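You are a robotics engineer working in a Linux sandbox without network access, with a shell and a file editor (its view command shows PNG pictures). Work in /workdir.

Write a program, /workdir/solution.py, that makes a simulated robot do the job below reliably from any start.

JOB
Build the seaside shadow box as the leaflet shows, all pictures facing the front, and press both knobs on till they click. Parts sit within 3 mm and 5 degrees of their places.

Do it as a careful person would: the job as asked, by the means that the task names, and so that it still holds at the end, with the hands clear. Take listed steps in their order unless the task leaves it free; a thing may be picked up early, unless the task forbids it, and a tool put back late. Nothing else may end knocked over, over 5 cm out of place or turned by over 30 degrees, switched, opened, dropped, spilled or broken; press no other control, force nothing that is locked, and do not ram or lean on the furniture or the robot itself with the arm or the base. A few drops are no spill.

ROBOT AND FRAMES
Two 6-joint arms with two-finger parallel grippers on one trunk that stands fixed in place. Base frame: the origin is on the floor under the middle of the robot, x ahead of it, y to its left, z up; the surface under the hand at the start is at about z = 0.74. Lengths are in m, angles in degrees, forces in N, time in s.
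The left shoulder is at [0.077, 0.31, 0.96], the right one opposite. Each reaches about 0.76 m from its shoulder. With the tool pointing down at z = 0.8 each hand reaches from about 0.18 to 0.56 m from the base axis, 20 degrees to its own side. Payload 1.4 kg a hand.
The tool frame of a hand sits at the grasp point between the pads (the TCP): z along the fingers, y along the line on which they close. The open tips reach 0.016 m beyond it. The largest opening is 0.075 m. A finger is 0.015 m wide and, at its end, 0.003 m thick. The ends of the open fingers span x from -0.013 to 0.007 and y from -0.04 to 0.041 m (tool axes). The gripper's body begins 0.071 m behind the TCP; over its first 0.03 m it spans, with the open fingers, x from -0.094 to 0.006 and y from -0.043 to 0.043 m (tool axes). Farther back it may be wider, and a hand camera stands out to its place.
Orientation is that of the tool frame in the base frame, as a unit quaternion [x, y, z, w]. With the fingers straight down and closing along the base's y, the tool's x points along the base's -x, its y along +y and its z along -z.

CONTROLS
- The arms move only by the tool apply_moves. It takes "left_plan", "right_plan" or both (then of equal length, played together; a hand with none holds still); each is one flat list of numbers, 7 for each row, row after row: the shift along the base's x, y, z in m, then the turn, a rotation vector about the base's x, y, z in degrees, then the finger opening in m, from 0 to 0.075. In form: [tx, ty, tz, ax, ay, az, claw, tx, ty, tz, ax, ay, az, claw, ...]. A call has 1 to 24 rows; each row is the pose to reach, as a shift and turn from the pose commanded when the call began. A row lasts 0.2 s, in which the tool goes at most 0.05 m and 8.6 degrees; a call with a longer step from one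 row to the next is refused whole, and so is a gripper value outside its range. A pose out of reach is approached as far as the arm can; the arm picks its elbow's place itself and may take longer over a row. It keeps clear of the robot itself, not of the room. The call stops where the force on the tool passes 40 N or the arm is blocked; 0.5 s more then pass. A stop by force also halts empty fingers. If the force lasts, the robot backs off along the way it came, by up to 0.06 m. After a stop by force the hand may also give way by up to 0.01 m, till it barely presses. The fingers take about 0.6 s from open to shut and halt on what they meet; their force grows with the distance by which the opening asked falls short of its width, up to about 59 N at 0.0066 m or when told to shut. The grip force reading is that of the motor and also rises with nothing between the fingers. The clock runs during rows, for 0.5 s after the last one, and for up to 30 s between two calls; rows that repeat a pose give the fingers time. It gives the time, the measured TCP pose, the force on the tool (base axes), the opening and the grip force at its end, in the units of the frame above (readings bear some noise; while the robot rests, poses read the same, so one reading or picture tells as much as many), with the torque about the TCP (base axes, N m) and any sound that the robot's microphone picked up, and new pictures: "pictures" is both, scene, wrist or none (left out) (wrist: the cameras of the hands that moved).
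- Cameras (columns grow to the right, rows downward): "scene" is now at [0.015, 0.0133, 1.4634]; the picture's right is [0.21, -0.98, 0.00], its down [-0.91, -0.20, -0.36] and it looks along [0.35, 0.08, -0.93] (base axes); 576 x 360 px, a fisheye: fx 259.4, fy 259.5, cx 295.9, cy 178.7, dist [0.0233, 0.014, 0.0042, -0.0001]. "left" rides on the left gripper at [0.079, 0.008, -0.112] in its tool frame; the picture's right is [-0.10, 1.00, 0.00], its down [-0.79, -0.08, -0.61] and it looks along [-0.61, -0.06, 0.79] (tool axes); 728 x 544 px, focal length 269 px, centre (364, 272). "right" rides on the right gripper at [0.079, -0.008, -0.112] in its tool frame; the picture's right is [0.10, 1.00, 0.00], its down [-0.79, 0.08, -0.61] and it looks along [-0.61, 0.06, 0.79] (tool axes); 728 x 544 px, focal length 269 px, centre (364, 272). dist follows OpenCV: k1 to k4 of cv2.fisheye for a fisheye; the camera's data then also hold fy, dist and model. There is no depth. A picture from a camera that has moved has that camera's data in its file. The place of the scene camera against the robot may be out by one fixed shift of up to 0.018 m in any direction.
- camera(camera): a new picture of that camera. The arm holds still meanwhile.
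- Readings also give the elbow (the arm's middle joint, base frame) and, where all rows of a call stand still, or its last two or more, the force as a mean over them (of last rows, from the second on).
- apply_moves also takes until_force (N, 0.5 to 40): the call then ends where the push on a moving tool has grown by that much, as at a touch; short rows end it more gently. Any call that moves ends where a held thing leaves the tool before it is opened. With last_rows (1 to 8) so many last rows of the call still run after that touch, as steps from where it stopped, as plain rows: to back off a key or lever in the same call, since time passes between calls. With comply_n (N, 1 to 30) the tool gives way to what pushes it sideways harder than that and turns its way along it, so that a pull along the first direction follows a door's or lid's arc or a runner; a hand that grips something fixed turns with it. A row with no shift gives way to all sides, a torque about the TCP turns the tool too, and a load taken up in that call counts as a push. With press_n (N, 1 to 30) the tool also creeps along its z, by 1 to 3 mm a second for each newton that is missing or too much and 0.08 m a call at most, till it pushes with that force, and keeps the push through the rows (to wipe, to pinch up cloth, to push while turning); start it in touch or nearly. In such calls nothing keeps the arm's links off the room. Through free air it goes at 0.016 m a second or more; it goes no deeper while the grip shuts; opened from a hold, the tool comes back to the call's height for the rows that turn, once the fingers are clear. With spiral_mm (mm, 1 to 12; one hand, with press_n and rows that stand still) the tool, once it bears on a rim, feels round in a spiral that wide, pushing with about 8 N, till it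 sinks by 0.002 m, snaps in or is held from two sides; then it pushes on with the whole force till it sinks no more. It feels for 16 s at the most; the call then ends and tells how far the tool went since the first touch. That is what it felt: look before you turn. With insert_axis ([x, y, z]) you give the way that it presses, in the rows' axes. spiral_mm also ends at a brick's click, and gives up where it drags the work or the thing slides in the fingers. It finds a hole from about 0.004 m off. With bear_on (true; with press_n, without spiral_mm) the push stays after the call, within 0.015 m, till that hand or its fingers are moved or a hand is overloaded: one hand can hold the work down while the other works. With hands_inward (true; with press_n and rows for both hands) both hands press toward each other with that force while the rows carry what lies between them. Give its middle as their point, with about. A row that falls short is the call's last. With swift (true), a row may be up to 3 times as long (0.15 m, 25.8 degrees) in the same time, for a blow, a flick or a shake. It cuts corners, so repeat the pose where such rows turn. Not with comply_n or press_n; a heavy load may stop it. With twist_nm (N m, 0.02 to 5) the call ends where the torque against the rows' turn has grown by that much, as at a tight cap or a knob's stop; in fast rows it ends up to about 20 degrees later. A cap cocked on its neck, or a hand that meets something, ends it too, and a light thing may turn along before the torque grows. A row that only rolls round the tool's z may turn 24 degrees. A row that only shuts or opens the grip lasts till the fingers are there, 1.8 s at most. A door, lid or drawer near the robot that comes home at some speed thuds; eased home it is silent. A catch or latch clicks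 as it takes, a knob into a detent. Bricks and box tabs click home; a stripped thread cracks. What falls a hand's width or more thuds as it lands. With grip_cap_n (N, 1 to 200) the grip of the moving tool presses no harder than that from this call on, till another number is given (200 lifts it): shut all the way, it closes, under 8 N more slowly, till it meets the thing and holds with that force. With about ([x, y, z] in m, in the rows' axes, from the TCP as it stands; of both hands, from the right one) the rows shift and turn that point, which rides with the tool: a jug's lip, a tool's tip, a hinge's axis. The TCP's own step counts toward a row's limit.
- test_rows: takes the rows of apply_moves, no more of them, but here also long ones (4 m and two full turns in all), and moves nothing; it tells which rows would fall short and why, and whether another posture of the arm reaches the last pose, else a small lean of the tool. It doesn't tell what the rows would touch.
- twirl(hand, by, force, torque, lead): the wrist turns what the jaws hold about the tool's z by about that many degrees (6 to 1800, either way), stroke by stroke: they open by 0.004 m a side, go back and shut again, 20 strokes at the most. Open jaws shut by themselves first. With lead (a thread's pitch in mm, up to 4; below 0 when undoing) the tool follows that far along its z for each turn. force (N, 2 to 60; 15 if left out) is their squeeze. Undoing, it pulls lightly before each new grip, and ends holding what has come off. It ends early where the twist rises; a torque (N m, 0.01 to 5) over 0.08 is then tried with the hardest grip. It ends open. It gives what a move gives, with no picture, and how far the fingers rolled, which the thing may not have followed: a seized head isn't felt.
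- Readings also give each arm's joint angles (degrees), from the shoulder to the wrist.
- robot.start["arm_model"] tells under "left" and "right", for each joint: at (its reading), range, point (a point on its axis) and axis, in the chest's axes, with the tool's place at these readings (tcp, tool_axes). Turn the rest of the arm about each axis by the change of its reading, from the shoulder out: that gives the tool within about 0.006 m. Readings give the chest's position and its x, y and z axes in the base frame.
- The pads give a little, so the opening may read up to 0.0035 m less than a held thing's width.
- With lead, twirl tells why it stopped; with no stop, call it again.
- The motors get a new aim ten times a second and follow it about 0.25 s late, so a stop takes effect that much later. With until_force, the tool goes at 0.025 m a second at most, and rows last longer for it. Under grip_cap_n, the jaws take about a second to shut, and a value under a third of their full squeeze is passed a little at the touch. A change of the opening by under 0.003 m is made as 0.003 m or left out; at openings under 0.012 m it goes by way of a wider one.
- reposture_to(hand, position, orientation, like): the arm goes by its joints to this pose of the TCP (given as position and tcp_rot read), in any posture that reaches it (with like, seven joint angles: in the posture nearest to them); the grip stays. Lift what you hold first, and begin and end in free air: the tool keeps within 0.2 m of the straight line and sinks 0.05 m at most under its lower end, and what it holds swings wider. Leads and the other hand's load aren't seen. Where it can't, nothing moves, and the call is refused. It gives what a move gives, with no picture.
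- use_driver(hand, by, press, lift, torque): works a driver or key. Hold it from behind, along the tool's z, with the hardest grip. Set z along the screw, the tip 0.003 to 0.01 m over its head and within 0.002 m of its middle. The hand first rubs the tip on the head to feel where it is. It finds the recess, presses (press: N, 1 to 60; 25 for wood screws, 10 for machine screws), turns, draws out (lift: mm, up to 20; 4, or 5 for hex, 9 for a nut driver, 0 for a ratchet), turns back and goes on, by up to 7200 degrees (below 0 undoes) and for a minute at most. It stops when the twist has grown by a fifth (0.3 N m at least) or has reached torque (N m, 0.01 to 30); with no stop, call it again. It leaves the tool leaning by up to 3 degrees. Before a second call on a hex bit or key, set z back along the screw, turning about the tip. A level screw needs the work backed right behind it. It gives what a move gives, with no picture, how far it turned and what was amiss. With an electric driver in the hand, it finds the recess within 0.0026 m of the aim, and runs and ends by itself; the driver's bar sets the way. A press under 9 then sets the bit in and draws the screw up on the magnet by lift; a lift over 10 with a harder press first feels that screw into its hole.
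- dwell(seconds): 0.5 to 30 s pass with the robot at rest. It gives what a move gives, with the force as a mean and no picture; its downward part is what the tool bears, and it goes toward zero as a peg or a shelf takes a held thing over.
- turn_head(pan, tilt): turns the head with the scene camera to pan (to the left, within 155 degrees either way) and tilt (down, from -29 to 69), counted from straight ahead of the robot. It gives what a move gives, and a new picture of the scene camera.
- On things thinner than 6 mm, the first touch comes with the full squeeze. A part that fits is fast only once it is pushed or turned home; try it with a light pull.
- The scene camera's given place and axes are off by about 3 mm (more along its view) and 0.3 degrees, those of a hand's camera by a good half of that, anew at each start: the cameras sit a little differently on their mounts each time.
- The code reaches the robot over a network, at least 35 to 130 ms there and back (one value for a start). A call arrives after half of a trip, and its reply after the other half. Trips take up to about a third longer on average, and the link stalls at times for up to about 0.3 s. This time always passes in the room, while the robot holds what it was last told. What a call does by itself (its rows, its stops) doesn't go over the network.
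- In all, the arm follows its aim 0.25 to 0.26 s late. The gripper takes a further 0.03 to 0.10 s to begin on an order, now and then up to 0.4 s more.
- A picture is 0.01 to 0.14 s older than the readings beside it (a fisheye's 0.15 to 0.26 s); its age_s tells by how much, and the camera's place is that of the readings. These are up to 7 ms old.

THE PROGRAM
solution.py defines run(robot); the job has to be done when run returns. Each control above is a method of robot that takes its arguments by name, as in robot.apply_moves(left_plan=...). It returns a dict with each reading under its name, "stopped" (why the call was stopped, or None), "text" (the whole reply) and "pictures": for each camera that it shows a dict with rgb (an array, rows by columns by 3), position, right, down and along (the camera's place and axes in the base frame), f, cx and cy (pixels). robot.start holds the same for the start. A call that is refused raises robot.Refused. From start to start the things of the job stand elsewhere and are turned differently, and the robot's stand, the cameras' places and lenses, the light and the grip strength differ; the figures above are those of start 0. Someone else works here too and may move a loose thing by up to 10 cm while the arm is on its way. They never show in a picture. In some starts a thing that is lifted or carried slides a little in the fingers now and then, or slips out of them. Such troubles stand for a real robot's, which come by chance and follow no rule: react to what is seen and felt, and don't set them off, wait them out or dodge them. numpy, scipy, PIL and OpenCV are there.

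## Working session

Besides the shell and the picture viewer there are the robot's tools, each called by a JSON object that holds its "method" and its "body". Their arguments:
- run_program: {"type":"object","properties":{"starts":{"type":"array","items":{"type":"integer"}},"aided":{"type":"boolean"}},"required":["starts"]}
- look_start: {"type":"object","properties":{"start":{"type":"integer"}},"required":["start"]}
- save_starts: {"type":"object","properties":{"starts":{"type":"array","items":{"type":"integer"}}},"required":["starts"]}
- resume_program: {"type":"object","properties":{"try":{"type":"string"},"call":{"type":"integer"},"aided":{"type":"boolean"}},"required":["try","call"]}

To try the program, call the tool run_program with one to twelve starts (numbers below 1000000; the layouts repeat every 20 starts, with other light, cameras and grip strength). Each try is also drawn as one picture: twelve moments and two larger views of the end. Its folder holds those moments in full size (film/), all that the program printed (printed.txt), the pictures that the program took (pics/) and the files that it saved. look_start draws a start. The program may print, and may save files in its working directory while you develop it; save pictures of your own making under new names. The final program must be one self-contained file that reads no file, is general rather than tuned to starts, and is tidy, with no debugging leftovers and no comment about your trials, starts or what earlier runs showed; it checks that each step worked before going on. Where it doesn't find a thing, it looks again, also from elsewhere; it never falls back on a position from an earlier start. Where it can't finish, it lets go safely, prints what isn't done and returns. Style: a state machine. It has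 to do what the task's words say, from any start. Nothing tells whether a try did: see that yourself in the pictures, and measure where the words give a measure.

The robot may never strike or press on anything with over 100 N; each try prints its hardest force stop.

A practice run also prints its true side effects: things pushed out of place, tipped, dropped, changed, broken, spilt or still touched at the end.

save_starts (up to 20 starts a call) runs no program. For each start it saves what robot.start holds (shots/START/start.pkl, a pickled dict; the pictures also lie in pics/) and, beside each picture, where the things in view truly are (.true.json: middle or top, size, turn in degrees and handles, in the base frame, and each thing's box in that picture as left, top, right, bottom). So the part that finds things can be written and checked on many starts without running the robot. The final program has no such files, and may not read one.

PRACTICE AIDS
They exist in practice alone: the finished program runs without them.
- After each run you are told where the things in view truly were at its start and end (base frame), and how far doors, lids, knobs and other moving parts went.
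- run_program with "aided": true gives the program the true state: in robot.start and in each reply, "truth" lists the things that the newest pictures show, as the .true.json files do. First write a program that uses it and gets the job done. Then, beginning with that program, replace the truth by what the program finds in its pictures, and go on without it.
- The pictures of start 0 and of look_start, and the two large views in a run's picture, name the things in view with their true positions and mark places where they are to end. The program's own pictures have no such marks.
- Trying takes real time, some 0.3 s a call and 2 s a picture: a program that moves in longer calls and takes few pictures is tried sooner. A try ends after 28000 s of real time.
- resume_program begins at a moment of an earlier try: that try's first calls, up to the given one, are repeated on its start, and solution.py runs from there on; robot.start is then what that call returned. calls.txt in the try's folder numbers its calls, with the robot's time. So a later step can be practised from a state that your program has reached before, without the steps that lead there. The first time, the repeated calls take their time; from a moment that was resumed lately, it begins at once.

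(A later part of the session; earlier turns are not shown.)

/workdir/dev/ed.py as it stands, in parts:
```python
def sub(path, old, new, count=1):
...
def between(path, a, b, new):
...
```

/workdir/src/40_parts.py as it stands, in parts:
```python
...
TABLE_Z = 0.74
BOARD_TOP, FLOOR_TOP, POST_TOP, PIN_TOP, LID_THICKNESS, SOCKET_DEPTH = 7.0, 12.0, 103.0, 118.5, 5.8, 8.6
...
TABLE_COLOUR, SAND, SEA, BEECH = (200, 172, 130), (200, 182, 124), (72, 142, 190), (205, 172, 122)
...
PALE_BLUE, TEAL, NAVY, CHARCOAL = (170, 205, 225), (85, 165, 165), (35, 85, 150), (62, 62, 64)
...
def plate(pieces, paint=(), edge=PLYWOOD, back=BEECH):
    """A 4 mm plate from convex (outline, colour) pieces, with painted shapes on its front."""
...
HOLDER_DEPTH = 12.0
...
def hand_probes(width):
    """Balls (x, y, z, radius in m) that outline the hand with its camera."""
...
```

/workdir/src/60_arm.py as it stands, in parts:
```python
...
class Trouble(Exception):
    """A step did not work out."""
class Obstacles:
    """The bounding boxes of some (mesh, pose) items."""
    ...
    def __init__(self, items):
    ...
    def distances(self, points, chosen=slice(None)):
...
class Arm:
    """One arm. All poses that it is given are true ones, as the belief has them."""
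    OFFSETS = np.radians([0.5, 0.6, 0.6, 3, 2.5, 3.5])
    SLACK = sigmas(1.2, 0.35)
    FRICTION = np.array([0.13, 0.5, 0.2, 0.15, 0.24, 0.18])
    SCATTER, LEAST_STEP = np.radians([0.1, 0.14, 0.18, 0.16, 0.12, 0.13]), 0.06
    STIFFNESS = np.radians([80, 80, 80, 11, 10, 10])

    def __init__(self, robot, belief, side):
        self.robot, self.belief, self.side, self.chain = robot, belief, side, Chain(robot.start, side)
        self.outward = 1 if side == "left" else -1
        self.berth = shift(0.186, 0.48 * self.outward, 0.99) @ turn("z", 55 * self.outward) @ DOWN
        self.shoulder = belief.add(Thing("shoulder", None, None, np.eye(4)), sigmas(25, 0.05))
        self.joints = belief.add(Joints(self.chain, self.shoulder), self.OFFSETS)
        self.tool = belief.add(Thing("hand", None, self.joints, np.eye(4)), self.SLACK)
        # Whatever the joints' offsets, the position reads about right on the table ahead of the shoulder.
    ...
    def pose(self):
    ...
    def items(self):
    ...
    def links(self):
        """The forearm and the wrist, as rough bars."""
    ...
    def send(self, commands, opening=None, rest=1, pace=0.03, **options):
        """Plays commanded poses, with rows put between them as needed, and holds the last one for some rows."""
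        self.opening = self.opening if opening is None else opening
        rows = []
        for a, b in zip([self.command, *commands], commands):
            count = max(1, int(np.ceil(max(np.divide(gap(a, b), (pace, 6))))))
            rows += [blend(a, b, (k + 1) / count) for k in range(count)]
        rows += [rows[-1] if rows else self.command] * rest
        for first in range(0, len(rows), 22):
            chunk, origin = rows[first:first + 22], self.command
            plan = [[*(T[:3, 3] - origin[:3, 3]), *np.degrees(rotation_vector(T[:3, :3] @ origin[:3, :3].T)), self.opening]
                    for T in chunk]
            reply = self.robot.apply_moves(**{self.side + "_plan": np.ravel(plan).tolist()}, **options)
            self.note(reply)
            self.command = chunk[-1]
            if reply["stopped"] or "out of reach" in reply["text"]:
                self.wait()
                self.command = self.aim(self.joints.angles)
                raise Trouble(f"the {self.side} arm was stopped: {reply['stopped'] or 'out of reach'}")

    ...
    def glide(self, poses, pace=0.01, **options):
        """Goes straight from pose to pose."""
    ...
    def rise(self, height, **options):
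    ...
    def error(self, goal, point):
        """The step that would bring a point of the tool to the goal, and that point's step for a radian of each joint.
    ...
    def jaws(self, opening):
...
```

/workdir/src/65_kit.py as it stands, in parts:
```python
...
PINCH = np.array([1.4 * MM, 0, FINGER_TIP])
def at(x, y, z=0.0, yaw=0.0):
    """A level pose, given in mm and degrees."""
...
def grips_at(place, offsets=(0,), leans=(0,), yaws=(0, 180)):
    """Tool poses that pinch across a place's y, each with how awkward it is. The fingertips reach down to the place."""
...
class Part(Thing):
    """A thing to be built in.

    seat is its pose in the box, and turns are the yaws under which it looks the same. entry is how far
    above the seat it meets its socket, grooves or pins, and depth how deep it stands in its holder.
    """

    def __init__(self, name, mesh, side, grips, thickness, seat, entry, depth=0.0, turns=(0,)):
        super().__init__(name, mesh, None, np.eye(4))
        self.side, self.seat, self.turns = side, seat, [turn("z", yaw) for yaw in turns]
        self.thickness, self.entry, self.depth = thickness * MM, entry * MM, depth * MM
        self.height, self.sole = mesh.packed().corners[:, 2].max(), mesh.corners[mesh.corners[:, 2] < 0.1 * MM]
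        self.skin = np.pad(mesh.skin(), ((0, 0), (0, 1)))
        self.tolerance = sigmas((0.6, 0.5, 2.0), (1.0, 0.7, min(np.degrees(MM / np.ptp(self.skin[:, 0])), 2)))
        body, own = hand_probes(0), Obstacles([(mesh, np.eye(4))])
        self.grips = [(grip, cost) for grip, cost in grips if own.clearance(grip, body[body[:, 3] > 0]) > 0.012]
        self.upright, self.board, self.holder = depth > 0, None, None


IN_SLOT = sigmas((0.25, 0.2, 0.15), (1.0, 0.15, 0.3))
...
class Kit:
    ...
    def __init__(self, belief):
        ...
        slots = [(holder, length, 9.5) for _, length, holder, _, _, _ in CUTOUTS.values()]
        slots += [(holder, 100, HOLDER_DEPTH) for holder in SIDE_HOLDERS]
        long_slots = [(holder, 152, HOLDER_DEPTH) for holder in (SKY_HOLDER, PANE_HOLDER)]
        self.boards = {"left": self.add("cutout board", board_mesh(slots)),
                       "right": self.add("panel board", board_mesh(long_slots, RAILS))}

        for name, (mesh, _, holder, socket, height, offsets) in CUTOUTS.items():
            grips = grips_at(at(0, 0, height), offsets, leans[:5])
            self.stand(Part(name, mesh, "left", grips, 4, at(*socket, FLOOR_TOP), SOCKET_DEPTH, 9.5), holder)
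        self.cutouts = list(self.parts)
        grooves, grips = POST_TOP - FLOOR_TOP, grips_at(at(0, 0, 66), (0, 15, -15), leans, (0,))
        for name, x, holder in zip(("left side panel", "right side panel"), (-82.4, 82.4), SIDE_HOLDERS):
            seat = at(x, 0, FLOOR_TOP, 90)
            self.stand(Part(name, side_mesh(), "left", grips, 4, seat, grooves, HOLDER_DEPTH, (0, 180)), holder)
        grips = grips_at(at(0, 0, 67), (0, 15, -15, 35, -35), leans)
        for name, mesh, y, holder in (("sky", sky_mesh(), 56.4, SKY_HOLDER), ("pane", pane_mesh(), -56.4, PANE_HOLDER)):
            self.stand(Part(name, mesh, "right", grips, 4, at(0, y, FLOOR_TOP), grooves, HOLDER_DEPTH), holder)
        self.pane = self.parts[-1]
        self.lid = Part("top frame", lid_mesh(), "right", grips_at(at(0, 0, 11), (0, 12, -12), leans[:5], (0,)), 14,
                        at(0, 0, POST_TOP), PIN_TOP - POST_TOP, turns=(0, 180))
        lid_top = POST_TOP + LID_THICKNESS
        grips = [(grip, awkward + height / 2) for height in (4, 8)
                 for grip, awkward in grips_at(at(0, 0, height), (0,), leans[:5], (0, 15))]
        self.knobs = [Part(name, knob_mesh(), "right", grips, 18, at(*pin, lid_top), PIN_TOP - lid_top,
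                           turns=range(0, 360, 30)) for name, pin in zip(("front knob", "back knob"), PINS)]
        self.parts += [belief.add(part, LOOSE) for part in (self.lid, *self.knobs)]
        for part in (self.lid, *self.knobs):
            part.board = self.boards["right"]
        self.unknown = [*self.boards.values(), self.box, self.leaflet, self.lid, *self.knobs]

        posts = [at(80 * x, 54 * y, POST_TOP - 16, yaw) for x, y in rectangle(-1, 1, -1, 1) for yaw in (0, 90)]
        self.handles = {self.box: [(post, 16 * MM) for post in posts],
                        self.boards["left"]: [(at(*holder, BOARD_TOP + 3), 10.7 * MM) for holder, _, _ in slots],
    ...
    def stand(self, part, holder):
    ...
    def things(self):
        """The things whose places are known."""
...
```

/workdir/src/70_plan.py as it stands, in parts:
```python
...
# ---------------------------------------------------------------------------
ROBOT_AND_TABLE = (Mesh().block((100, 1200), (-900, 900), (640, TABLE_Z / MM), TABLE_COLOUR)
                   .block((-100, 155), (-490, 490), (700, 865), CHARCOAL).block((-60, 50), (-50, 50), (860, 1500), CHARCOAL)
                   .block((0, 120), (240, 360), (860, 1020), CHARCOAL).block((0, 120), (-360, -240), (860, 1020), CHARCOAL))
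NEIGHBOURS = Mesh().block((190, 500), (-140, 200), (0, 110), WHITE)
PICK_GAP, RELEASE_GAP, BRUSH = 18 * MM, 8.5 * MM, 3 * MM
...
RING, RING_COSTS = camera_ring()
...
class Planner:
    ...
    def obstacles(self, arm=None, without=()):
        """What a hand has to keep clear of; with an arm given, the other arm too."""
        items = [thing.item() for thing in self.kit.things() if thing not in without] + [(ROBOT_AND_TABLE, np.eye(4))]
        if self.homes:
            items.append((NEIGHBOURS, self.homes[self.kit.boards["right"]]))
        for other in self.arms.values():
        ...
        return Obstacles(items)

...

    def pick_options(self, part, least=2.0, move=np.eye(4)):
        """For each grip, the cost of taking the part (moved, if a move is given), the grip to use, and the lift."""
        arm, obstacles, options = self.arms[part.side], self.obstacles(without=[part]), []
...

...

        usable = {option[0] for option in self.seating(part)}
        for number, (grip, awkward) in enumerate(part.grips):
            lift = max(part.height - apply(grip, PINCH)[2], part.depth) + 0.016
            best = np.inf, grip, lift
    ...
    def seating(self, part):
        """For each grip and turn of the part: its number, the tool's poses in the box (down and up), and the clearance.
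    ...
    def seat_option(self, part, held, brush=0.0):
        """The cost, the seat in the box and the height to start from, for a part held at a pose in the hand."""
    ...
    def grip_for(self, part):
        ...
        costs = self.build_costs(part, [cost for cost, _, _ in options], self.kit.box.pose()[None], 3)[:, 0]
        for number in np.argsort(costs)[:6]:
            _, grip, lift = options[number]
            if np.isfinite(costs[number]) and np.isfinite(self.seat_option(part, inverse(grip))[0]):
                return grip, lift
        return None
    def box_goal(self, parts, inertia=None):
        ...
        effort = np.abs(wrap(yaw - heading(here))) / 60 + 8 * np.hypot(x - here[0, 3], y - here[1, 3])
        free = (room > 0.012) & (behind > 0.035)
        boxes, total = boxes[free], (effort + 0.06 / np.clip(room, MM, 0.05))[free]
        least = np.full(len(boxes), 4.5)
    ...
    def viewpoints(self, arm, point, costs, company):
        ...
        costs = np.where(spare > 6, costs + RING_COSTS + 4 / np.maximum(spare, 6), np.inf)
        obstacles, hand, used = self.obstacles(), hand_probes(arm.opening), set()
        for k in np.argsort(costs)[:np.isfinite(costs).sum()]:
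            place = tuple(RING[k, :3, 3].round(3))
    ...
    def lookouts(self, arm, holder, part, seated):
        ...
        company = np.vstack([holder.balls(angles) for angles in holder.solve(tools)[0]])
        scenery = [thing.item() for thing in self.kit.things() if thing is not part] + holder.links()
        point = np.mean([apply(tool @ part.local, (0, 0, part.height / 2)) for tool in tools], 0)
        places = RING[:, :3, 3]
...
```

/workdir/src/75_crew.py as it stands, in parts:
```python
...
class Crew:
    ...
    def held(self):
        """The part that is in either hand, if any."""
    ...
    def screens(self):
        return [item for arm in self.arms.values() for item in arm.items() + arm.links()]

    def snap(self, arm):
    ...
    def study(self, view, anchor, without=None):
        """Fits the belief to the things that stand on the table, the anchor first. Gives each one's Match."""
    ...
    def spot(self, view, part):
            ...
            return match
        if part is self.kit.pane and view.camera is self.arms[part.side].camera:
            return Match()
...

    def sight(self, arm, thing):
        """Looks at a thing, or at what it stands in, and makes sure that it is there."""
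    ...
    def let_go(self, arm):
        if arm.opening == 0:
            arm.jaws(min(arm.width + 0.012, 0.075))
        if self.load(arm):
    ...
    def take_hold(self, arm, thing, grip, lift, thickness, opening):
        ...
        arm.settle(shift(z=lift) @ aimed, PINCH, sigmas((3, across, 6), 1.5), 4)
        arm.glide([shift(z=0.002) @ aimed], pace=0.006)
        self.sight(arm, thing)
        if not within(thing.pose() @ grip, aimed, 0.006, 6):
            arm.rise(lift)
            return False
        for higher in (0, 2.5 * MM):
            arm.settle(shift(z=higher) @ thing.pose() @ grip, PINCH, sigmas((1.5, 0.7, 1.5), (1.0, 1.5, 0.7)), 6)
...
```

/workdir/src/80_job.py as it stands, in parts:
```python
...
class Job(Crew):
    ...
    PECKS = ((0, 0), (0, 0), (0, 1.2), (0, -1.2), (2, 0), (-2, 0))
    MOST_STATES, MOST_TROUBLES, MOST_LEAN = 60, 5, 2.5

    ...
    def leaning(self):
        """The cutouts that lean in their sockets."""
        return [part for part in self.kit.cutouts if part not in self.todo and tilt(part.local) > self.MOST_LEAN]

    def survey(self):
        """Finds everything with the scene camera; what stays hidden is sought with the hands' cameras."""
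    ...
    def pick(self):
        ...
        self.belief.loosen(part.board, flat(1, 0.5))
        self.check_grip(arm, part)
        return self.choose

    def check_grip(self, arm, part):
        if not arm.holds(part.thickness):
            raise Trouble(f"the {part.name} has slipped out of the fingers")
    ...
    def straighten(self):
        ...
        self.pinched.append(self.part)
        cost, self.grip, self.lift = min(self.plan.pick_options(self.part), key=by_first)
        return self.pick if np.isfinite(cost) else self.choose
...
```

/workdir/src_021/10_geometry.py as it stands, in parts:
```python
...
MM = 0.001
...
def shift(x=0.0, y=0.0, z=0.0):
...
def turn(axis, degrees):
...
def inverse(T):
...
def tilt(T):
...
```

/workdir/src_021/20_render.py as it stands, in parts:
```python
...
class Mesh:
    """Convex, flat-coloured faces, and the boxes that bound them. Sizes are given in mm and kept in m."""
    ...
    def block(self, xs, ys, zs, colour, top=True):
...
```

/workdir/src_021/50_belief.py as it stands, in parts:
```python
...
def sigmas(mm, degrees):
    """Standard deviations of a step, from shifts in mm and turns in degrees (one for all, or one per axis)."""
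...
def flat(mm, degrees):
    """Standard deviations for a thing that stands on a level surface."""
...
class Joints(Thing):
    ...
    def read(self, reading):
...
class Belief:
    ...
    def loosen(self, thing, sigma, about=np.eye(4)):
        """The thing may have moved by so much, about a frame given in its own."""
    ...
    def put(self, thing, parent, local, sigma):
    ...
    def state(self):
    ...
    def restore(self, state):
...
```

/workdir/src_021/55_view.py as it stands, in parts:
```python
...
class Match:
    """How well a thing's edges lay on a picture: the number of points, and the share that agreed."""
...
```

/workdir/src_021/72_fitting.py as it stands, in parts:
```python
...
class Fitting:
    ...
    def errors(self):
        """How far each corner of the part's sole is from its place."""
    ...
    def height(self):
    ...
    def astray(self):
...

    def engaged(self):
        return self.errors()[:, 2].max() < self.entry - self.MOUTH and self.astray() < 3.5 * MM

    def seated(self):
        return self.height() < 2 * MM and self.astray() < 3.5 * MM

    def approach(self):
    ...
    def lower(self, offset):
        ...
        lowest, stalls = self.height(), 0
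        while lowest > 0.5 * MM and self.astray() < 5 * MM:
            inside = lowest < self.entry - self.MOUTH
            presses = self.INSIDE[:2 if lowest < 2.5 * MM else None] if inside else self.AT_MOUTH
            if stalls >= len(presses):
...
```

```bash
cd /workdir && cp -r src src_024 && cat dev/ed.py && sed -n 39,75p src/40_parts.py && cat src/10_geometry.py | sed -n 1,90p
```

```text
def sub(path, old, new, count=1):
    path='/workdir/src/'+path if '/' not in path else path
    s=open(path).read()
    assert s.count(old)>=1,(path,old)
    assert count!=1 or s.count(old)==1,(path,old,s.count(old))
    open(path,'w').write(s.replace(old,new))
def between(path, a, b, new):
    path='/workdir/src/'+path if '/' not in path else path
    s=open(path).read();assert s.count(a)==1,(a,s.count(a));i=s.index(a);j=s.index(b,i) if b else len(s)
    open(path,'w').write(s[:i]+new+s[j:])
def breakers(length, count, top, drop, colour, foam, tab_length):
    width = length / count
    arc = [(width / 2 * s, top - drop * s * s) for s in np.linspace(1, -1, 7)]
    pieces, paint = [tab(tab_length)], []
    for middle in (np.arange(count) - (count - 1) / 2) * width:
        foot = [(middle - width / 2, 9.5), (middle + width / 2, 9.5)]
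        pieces.append((foot + [(middle + x, z) for x, z in arc], foam))
        paint.append((foot + [(middle + x, z - 2.6) for x, z in arc], colour))
    return plate(pieces, paint)


def huts_mesh():
    pieces, paint = [tab(30)], []
    for x, colour in ((-20, RED), (0, YELLOW), (20, GREEN)):
        foot = [(x - 10, 9.5), (x + 10, 9.5)]
        pieces.append((foot + [(x + 10, 35.7), (x, 45), (x - 10, 35.7)], WHITE))
        paint += [(foot + [(x + 10, 33.2), (x, 42.3), (x - 10, 33.2)], colour),
                  (rectangle(x - 4.2, x + 4.2, 13.2, 32), WHITE), (disc(x, 37.8, 2.1, 8), WHITE)]
    return plate(pieces, paint)


def boat_mesh():
    return plate([tab(18, (45, 110, 160), 21.5), ([(-15, 21.5), (15, 21.5), (22, 31.5), (-22, 31.5)], RED),
                  ([(-20.5, 31.5), (21, 31.5), (11, 47), (-10.6, 47)], WHITE),
                  ([(-10.6, 47), (11, 47), (1, 62), (-1, 62)], WHITE)],
                 [([(-17, 33.5), (-2, 33.5), (-2, 58)], YELLOW), (rectangle(-1, 1, 31.5, 62), WALNUT),
                  ([(-18.5, 27.2), (18.5, 27.2), (19.5, 29), (-19.5, 29)], WHITE)])


def pier_mesh():
    return plate([tab(38), (rectangle(-34, 34, 9.5, 44), (105, 165, 195)), (rectangle(-28, -2, 44, 54), WHITE),
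                  ([(-30, 54), (0, 54), (-9, 61), (-21, 61)], GREEN)],
                 [(rectangle(-34, 34, 40, 44), WALNUT)]
                 + [(rectangle(x - 1.2, x + 1.2, 9.5, 40), WALNUT) for x in range(-30, 31, 10)]
                 + [(rectangle(x - 1.5, x + 1.5, 46, 52), (35, 55, 90)) for x in (-24, -18, -12, -6)])


# ---------------------------------------------------------------------------
# Poses (4 x 4 matrices; lengths in m, angles in degrees unless said otherwise)
# ---------------------------------------------------------------------------
MM = 0.001
by_first = operator.itemgetter(0)


def rotation(vector):
    """Rotation matrix of a rotation vector in radians."""
    return cv2.Rodrigues(np.asarray(vector, float))[0]


def rotation_vector(matrix):
    """Rotation vector, in radians, of a rotation matrix."""
    return Rotation.from_matrix(matrix[:3, :3]).as_rotvec()


def pose(position=(0, 0, 0), matrix=None):
    result = np.eye(4)
    result[:3, 3] = position
    if matrix is not None:
        result[:3, :3] = matrix
    return result


def shift(x=0.0, y=0.0, z=0.0):
    return pose((x, y, z))


def turn(axis, degrees):
    return pose(matrix=rotation(np.radians(degrees) * np.eye(3)["xyz".index(axis)]))


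def inverse(T):
    return pose(-T[:3, :3].T @ T[:3, 3], T[:3, :3].T)


def apply(T, points):
    return np.asarray(points, float) @ T[:3, :3].T + T[:3, 3]


def nudge(step):
    """The pose of a small step: three shifts, then a rotation vector in radians."""
    return pose(step[:3], rotation(step[3:]))


def step_of(T):
    return np.r_[T[:3, 3], rotation_vector(T)]


def cross_matrix(v):
    return np.array([[0, -v[2], v[1]], [v[2], 0, -v[0]], [-v[1], v[0], 0.0]])


def adjoint(T):
    """Carries a small step from the frame T into the frame that T is given in."""
    result = np.zeros((6, 6))
    result[:3, :3] = result[3:, 3:] = T[:3, :3]
    result[:3, 3:] = cross_matrix(T[:3, 3]) @ T[:3, :3]
    return result


def heading(T):
    return np.degrees(np.arctan2(T[1, 0], T[0, 0]))


def tilt(T):
    return np.degrees(np.arccos(np.clip(T[2, 2], -1, 1)))


def wrap(degrees, period=360):
    return (degrees + period / 2) % period - period / 2


def blend(A, B, share):
    """The pose that share of the way from A to B."""
    arc = rotation_vector(B[:3, :3] @ A[:3, :3].T)
    return pose(A[:3, 3] + share * (B[:3, 3] - A[:3, 3]), rotation(share * arc) @ A[:3, :3])


def gap(A, B):
    """Distance (m) and angle (degrees) between two poses."""
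    return (np.linalg.norm(A[:3, 3] - B[:3, 3]),
            np.degrees(np.linalg.norm(rotation_vector(A[:3, :3].T @ B[:3, :3]))))


def within(A, B, distance, degrees):
    return np.less(gap(A, B), (distance, degrees)).all()
```

```bash
cd /workdir && cat > /tmp/e1.py <<'EOF'
exec(open('/workdir/dev/ed.py').read())
# opening clip
sub('60_arm.py','''        self.opening = self.opening if opening is None else opening
''','''        self.opening = min(self.opening if opening is None else opening, self.WIDEST)
''')
sub('60_arm.py','''    STIFFNESS = np.radians([80, 80, 80, 11, 10, 10])
''','''    STIFFNESS, WIDEST = np.radians([80, 80, 80, 11, 10, 10]), 0.075
''')
sub('75_crew.py','arm.jaws(min(arm.width + 0.012, 0.075))','arm.jaws(arm.width + 0.012)')
# robot body as a screen
between('70_plan.py','ROBOT_AND_TABLE = ','NEIGHBOURS = ','''TABLE = Mesh().block((100, 1200), (-900, 900), (640, TABLE_Z / MM), TABLE_COLOUR), np.eye(4)
TRUNK = (Mesh().block((-100, 155), (-490, 490), (700, 865), CHARCOAL).block((-60, 50), (-50, 50), (860, 1500), CHARCOAL)
         .block((0, 120), (240, 360), (860, 1020), CHARCOAL).block((0, 120), (-360, -240), (860, 1020), CHARCOAL),
         np.eye(4))
''')
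sub('70_plan.py','[(ROBOT_AND_TABLE, np.eye(4))]','[TABLE, TRUNK]')
sub('70_plan.py','''if thing is not part] + holder.links()
''','''if thing is not part] + holder.links() + [TRUNK]
''')
sub('70_plan.py','''        obstacles, hand, used = self.obstacles(), hand_probes(arm.opening), set()
''','''        sights = point + np.linspace(0.2, 0.9, 8)[:, None, None] * RING[:, :3, 3]
        hidden = Obstacles([TRUNK]).distances(sights.reshape(-1, 3)).min(0).reshape(len(sights), -1).min(0) < 0.025
        costs, obstacles, hand, used = costs + 3 * hidden, self.obstacles(), hand_probes(arm.opening), set()
''')
sub('75_crew.py','''for item in arm.items() + arm.links()]
''','''for item in arm.items() + arm.links()] + [TRUNK]
''')
# crowns
sub('65_kit.py','''            self.stand(Part(name, mesh, "left", grips, 4, at(*socket, FLOOR_TOP), SOCKET_DEPTH, 9.5), holder)
''','''            cutout = Part(name, mesh, "left", grips, 4, at(*socket, FLOOR_TOP), SOCKET_DEPTH, 9.5)
            cutout.crowns = grips_at(at(0, 0, max(height, cutout.height / MM - 14)), offsets, leans[:5])
            self.stand(cutout, holder)
''')
sub('65_kit.py','''        self.upright, self.board, self.holder = depth > 0, None, None
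''','''        self.upright, self.board, self.holder, self.crowns = depth > 0, None, None, []
''')
sub('65_kit.py','''    above the seat it meets its socket, grooves or pins, and depth how deep it stands in its holder.
''','''    above the seat it meets its socket, grooves or pins, and depth how deep it stands in its holder.
    crowns are the grips, right at its top, for setting it upright once it stands in the box.
''')
sub('70_plan.py','''        usable = {option[0] for option in self.seating(part)}
        for number, (grip, awkward) in enumerate(part.grips):
''','''        usable = {option[0] for option in self.seating(part)} if grips is None else range(len(grips))
        for number, (grip, awkward) in enumerate(grips or part.grips):
''')
sub('70_plan.py','''    def pick_options(self, part, least=2.0, move=np.eye(4)):
''','''    def pick_options(self, part, least=2.0, move=np.eye(4), grips=None):
''')
sub('80_job.py','min(self.plan.pick_options(self.part), key=by_first)','min(self.plan.pick_options(self.part, grips=self.part.crowns), key=by_first)')
# grip_for
sub('70_plan.py','''        for number in np.argsort(costs)[:6]:
            _, grip, lift = options[number]
            if np.isfinite(costs[number]) and np.isfinite(self.seat_option(part, inverse(grip))[0]):
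''','''        for brush, number in itertools.product((0, BRUSH), np.argsort(costs)[:min(np.isfinite(costs).sum(), 16)]):
            _, grip, lift = options[number]
            if np.isfinite(self.seat_option(part, inverse(grip), brush)[0]):
''')
sub('70_plan.py','''        free = (room > 0.012) & (behind > 0.035)
''','''        free = (room > 0.012) & (behind > 0.035) & (effort > 0.1)
''')
# spot
between('75_crew.py','''        if part is self.kit.pane and view.camera''','''    def sight(''','''        own = view.camera is self.arms[part.side].camera
        if part is self.kit.pane and own:
            return Match()
        if part is self.held() and part.upright:
            return view.study([part], others, 0)[part] if own else self.spot_held(view, part, others)
        return view.study([part], others, None, (part.parent if part is self.held() else part).pose()[:3, 1])[part]

    def spot_held(self, view, plate, others):
        """Fits a plate in the other hand to a view. If it matches poorly, it may have slid down between the pads."""
        before, axis = self.belief.state(), plate.parent.pose()[:3, 1]
        best = 0, Match(), before
        for slide in (None, 0, 4 * MM, 8 * MM, 12 * MM):
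            self.belief.restore(before)
            plate.local = plate.local @ shift(z=-(slide or 0))
            match = view.study([plate], others, None if slide is None else 0, axis)[plate]
            flush = abs(plate.local[1, 1]) > np.cos(np.radians(3.5))
            if match.seen and flush and (match.clear or not slide):
                best = max(best, (match.share - 0.1 * bool(slide), match, self.belief.state()), key=by_first)
            if best[0] > 0.72:
                break
        self.belief.restore(best[2])
        return best[1]

    def fit_lean(self, view, cutout):
        """Fits a cutout in the box to a view. It may stand upright, lean on a wall of its socket, or be wedged in it."""
        others = [thing for thing in self.kit.things() if thing is not cutout]
        before = self.belief.state()
        best = 0, before
        for angles in ((0, 2.5, -2.5, 5, -5), (8, -8, 11, -11, 14, -14)):
            for angle in angles * (best[0] == 0):
                self.belief.restore(before)
                self.belief.put(cutout, self.kit.box, cutout.seat @ turn("x", angle), IN_SLOT)
                self.belief.loosen(cutout, sigmas((0, 0.1, 0.2), 0) * max(abs(angle) - 5, 0))
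                match = view.study([cutout], others, 0)[cutout]
                best = max(best, (match.share * match.clear - 0.03 * (angle != 0), self.belief.state()), key=by_first)
        self.belief.restore(best[1])

''')
# blocked descent
sub('75_crew.py','''        arm.glide([shift(z=0.002) @ aimed], pace=0.006)
        self.sight(arm, thing)
''','''        arm.glide([shift(z=0.002) @ aimed], pace=0.006)
        if arm.error(aimed, PINCH)[0][2] < -0.011:
            arm.rise(lift)
            raise Trouble(f"the fingers have come down on something by the {thing.name}")
        self.sight(arm, thing)
''')
# fitting
sub('72_fitting.py','''    def engaged(self):
        return self.errors()[:, 2].max() < self.entry - self.MOUTH and self.astray() < 3.5 * MM

    def seated(self):
        return self.height() < 2 * MM and self.astray() < 3.5 * MM
''','''    def guided(self):
        """Whether a panel is so far down between the posts that it runs in their grooves."""
        return self.entry > 0.05 and self.height() < self.entry - 0.03

    def engaged(self):
        return self.guided() or (self.errors()[:, 2].max() < self.entry - self.MOUTH and self.astray() < 3.5 * MM)

    def seated(self):
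        return self.engaged() and self.height() < self.part.short
''')
sub('72_fitting.py','''self.INSIDE[:2 if lowest < 2.5 * MM else None]''','''self.INSIDE[:2 if lowest < self.part.short + 0.5 * MM else None]''')
sub('72_fitting.py','''        while lowest > 0.5 * MM and self.astray() < 5 * MM:''','''        while lowest > 0.5 * MM and (self.guided() or self.astray() < 5 * MM):''')
sub('65_kit.py','''    def __init__(self, name, mesh, side, grips, thickness, seat, entry, depth=0.0, turns=(0,)):
''','''    def __init__(self, name, mesh, side, grips, thickness, seat, entry, depth=0.0, turns=(0,), short=2.0):
''')
sub('65_kit.py','''        self.thickness, self.entry, self.depth = thickness * MM, entry * MM, depth * MM
''','''        self.thickness, self.entry, self.depth, self.short = np.multiply((thickness, entry, depth, short), MM)
''')
sub('65_kit.py','''    above the seat it meets its socket, grooves or pins, and depth how deep it stands in its holder.
''','''    above the seat it meets its socket, grooves or pins, depth how deep it stands in its holder, and short
    how far above the seat it may seem to stop when it is down.
''')
sub('65_kit.py','grooves, HOLDER_DEPTH, (0, 180)), holder)','grooves, HOLDER_DEPTH, (0, 180), 5), holder)')
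sub('65_kit.py','grooves, HOLDER_DEPTH), holder)','grooves, HOLDER_DEPTH, short=5), holder)')
sub('65_kit.py','turns=range(0, 360, 30))','turns=range(0, 360, 30), short=5.5)')
sub('80_job.py','''            self.check_grip(arm, part)
            self.belief.loosen(fitting.base, flat(1, 0.5))
''','''            self.check_grip(arm, part)
            if fitting.guided() and fitting.height() < 0.02:
                return self.release
            self.belief.loosen(fitting.base, flat(1, 0.5))
''')
sub('80_job.py','''        return [part for part in self.kit.cutouts if part not in self.todo and tilt(part.local) > self.MOST_LEAN]
''','''        return [part for part in self.kit.cutouts
                if part not in self.todo and part.height * np.radians(tilt(part.local)) > self.MOST_LEAN]
''')
sub('80_job.py','MOST_STATES, MOST_TROUBLES, MOST_LEAN = 60, 5, 2.5','MOST_STATES, MOST_TROUBLES, MOST_LEAN = 60, 5, 3 * MM')
EOF
python3 /tmp/e1.py && ./build.sh dev/dbg.py && cat dev/pl.py dev/load.py
```

```text
2784 solution.py
exec(open('/workdir/dev/load.py').read())
class R: pass
def setup(s):
    rb=R();rb.start=shot(s);belief=Belief();arms={k:Arm(rb,belief,k) for k in('left','right')};kit=Kit(belief)
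    T={}
    for t in truth(s):T.setdefault(t['name'],[]).append(t)
    def lp(t,z=0.74): return shift(t['centre'][0],t['centre'][1],z)@turn('z',t['yaw'])
    kit.box.local=lp(T['shadow box frame'][0])
    kit.boards['left'].local=lp(T['big wheel cutout'][0])@at(-15,-10);kit.boards['right'].local=lp(T['sky panel'][0])@at(30,-115)
    kit.lid.local=lp(T['top frame'][0],T['top frame'][0]['centre'][2]-0.014)
    for k,t in zip(kit.knobs,T['corner knob']):k.local=lp(t,0.747)
    b=kit.box.local;mid=(kit.boards['left'].local+kit.boards['right'].local)/2
    kit.leaflet.local=shift(max(mid[0,3]+0.18,b[0,3]+0.11),mid[1,3],0.74)@turn('z',-90)
    kit.unknown=[]
    pl=Planner(kit,arms);pl.homes={b:b.pose() for b in kit.boards.values()}
    for a,sg in zip(arms.values(),(1,-1)):
        g=shift(0.186,0.48*sg,0.99)@turn('z',55*sg)@DOWN;a.joints.read(g)
    return kit,arms,pl
def fmt(T): return '(%.2f,%.2f,%.0f)'%(T[0,3],T[1,3],heading(T))
def drag(pl,thing,goal):
    for k in range(4):
        tr=pl.track(thing,goal);h=pl.haul(thing,tr)
        if not h: print(' NOHAUL',end='');return
        print(' [%s %s t%.0f n%d room%.0f]'%(thing.name[:3],h[0].side[0],h[2]*1000,h[3],pl.floor(thing).clearance(thing,tr).min()*1000),end='')
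        thing.local=tr[h[3]-1]
        if h[3]==len(tr):break
    print('->'+fmt(thing.local),end='')
if __name__=='__main__':
  LOOK=len(sys.argv)>2
  for s in map(int,sys.argv[1].split(',')):
    t0=time.time();kit,arms,pl=setup(s);print('==',s,fmt(kit.box.local),end=' ')
    stand=np.eye(4);shifts=0
    for i,part in enumerate(kit.parts):
        for it in range(7):
            g=None
            if shifts<5 and not within(kit.box.pose(),stand,0.015,8):
                stand=kit.box.pose();t1=time.time();goal=pl.box_goal(kit.parts[i:],3+2*shifts+len(kit.with_riders(kit.box)));print(' ARR%.0fs'%(time.time()-t1),end='')
                if goal is not None: shifts+=1;drag(pl,kit.box,goal)
                continue
            if np.isinf(pl.pick_costs(part,6.5).min()):
                g=pl.board_goal(part.board,kit.parts[i:])
                if g is not None:
                    print(' pull%.0f'%(gap(g,part.board.local)[0]*1000),end='')
                    for p in (kit.lid,*kit.knobs):
                        if part.side=='right':kit.belief.attach(p,part.board)
                    drag(pl,part.board,g);continue
                print(' NOPULL',end='')
            g=pl.grip_for(part)
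            if g:break
            goal=pl.box_goal(kit.parts[i:])
            if goal is None: print(' NOGOAL',part.name,end='');break
            drag(pl,kit.box,goal)
        if isinstance(g,tuple):
            G=g[0];c=pl.seat_option(part,inverse(G))
            tool=kit.box.pose()@c[1]@G;print(' %s(%.0f,%.0f,s%.0f,o%.0f/%.0f)'%(part.name[:3],apply(G,PINCH)[0]*1000,np.degrees(np.arcsin(G[2,0])),arms[part.side].solve([tool,shift(z=c[2])@tool])[1].min(),(pl.opening(part,part.pose()@G,g[1])-part.thickness)*1000,(pl.opening(part,tool,g[1])-part.thickness)*1000),end='')
            if part.thickness<0.005 and LOOK:
                a=arms[part.side];o=[x for x in arms.values() if x is not a][0];keep=a.joints.reading;part.parent,part.local=a.tool,inverse(G);a.width,a.opening=0.003,0
                seated=kit.box.pose()@c[1]@G;hv=max([z for z in np.arange(c[2],0.1325-c[1][2,3],0.005) if a.solve(shift(z=z)@seated)[1]>4],default=c[2])
                a.joints.read(shift(z=hv)@seated);t1=time.time();L=pl.lookouts(o,a,part,seated)
                if L:
                    moved=gap(L[0],o.pose())[0]>1e-4;o.joints.read(L[0]);v=o.camera.pose()[:3,3]-apply(part.pose(),(0,0,part.height/2));d=np.linalg.norm(v)
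                    print('{%s f%.2f d%.2f n%d}'%('M' if moved else '',-v@part.pose()[:3,1]/d,d,len(L)),end='')
                else: print('{NOLOOK}',end='')
                a.joints.read(keep);a.width=a.opening=0.022
        else: print(' FAIL',part.name,end='')
        part.parent,part.local=kit.box,part.seat
    print(' %.0fs'%(time.time()-t0))
import sys,pickle,time,glob,os
sys.path.insert(0,'/workdir');sys.path.insert(0,'/workdir/dev')
for f in sorted(glob.glob('/workdir/src/*.py')): exec(compile(open(f).read(),f,'exec'))
from mont import mont,zoom
from truth import truth
np.set_printoptions(precision=2,suppress=True,linewidth=200)
def overlay(P,cam,items,s=1):
    lens=P.lens.scaled(s);col,own,near=render(items,cam,lens,2)
    im=cv2.resize(P.rgb,(lens.width,lens.height),interpolation=cv2.INTER_CUBIC)
    e=cv2.Canny(col,30,60)>0;im[e]=(im[e]*0.35+np.array([0,255,0])*0.65).astype(np.uint8);return im
def shot(s): return pickle.load(open(f'/workdir/shots/{s}/start.pkl','rb'))
```

```bash
cd /workdir && ls && wc -l src/*.py && cat build.sh && ls runs | tail -30
```

```text
__pycache__
build.sh
dev
lib0.py
mont.py
old
pics
runs
shots
solution.py
src
src_018
src_020
src_021
src_024
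start0
tab.py
tab.txt
v
     9 src/00_head.py
    90 src/10_geometry.py
    68 src/15_chain.py
   167 src/20_render.py
   204 src/30_track.py
   267 src/40_parts.py
   137 src/50_belief.py
   200 src/55_view.py
   282 src/60_arm.py
   177 src/65_kit.py
   338 src/70_plan.py
    78 src/72_fitting.py
   272 src/75_crew.py
   363 src/80_job.py
  2652 total
#!/bin/bash
# usage: build.sh [extra dev files]
cd /workdir; cat src/*.py "$@" > solution.py; python3 -m py_compile solution.py && wc -l solution.py
013_start6
013_start7
014_start0
015_start7
016_start0
016_start3
017_start0
018_start1
018_start2
018_start4
018_start6
019_start6
020_start6
021_start15
021_start4
021_start6
021_start9
022_start10
022_start4
022_start8
022_start9
023_start9
024_start11
024_start12
024_start13
024_start14
024_start16
024_start17
024_start18
024_start9
```

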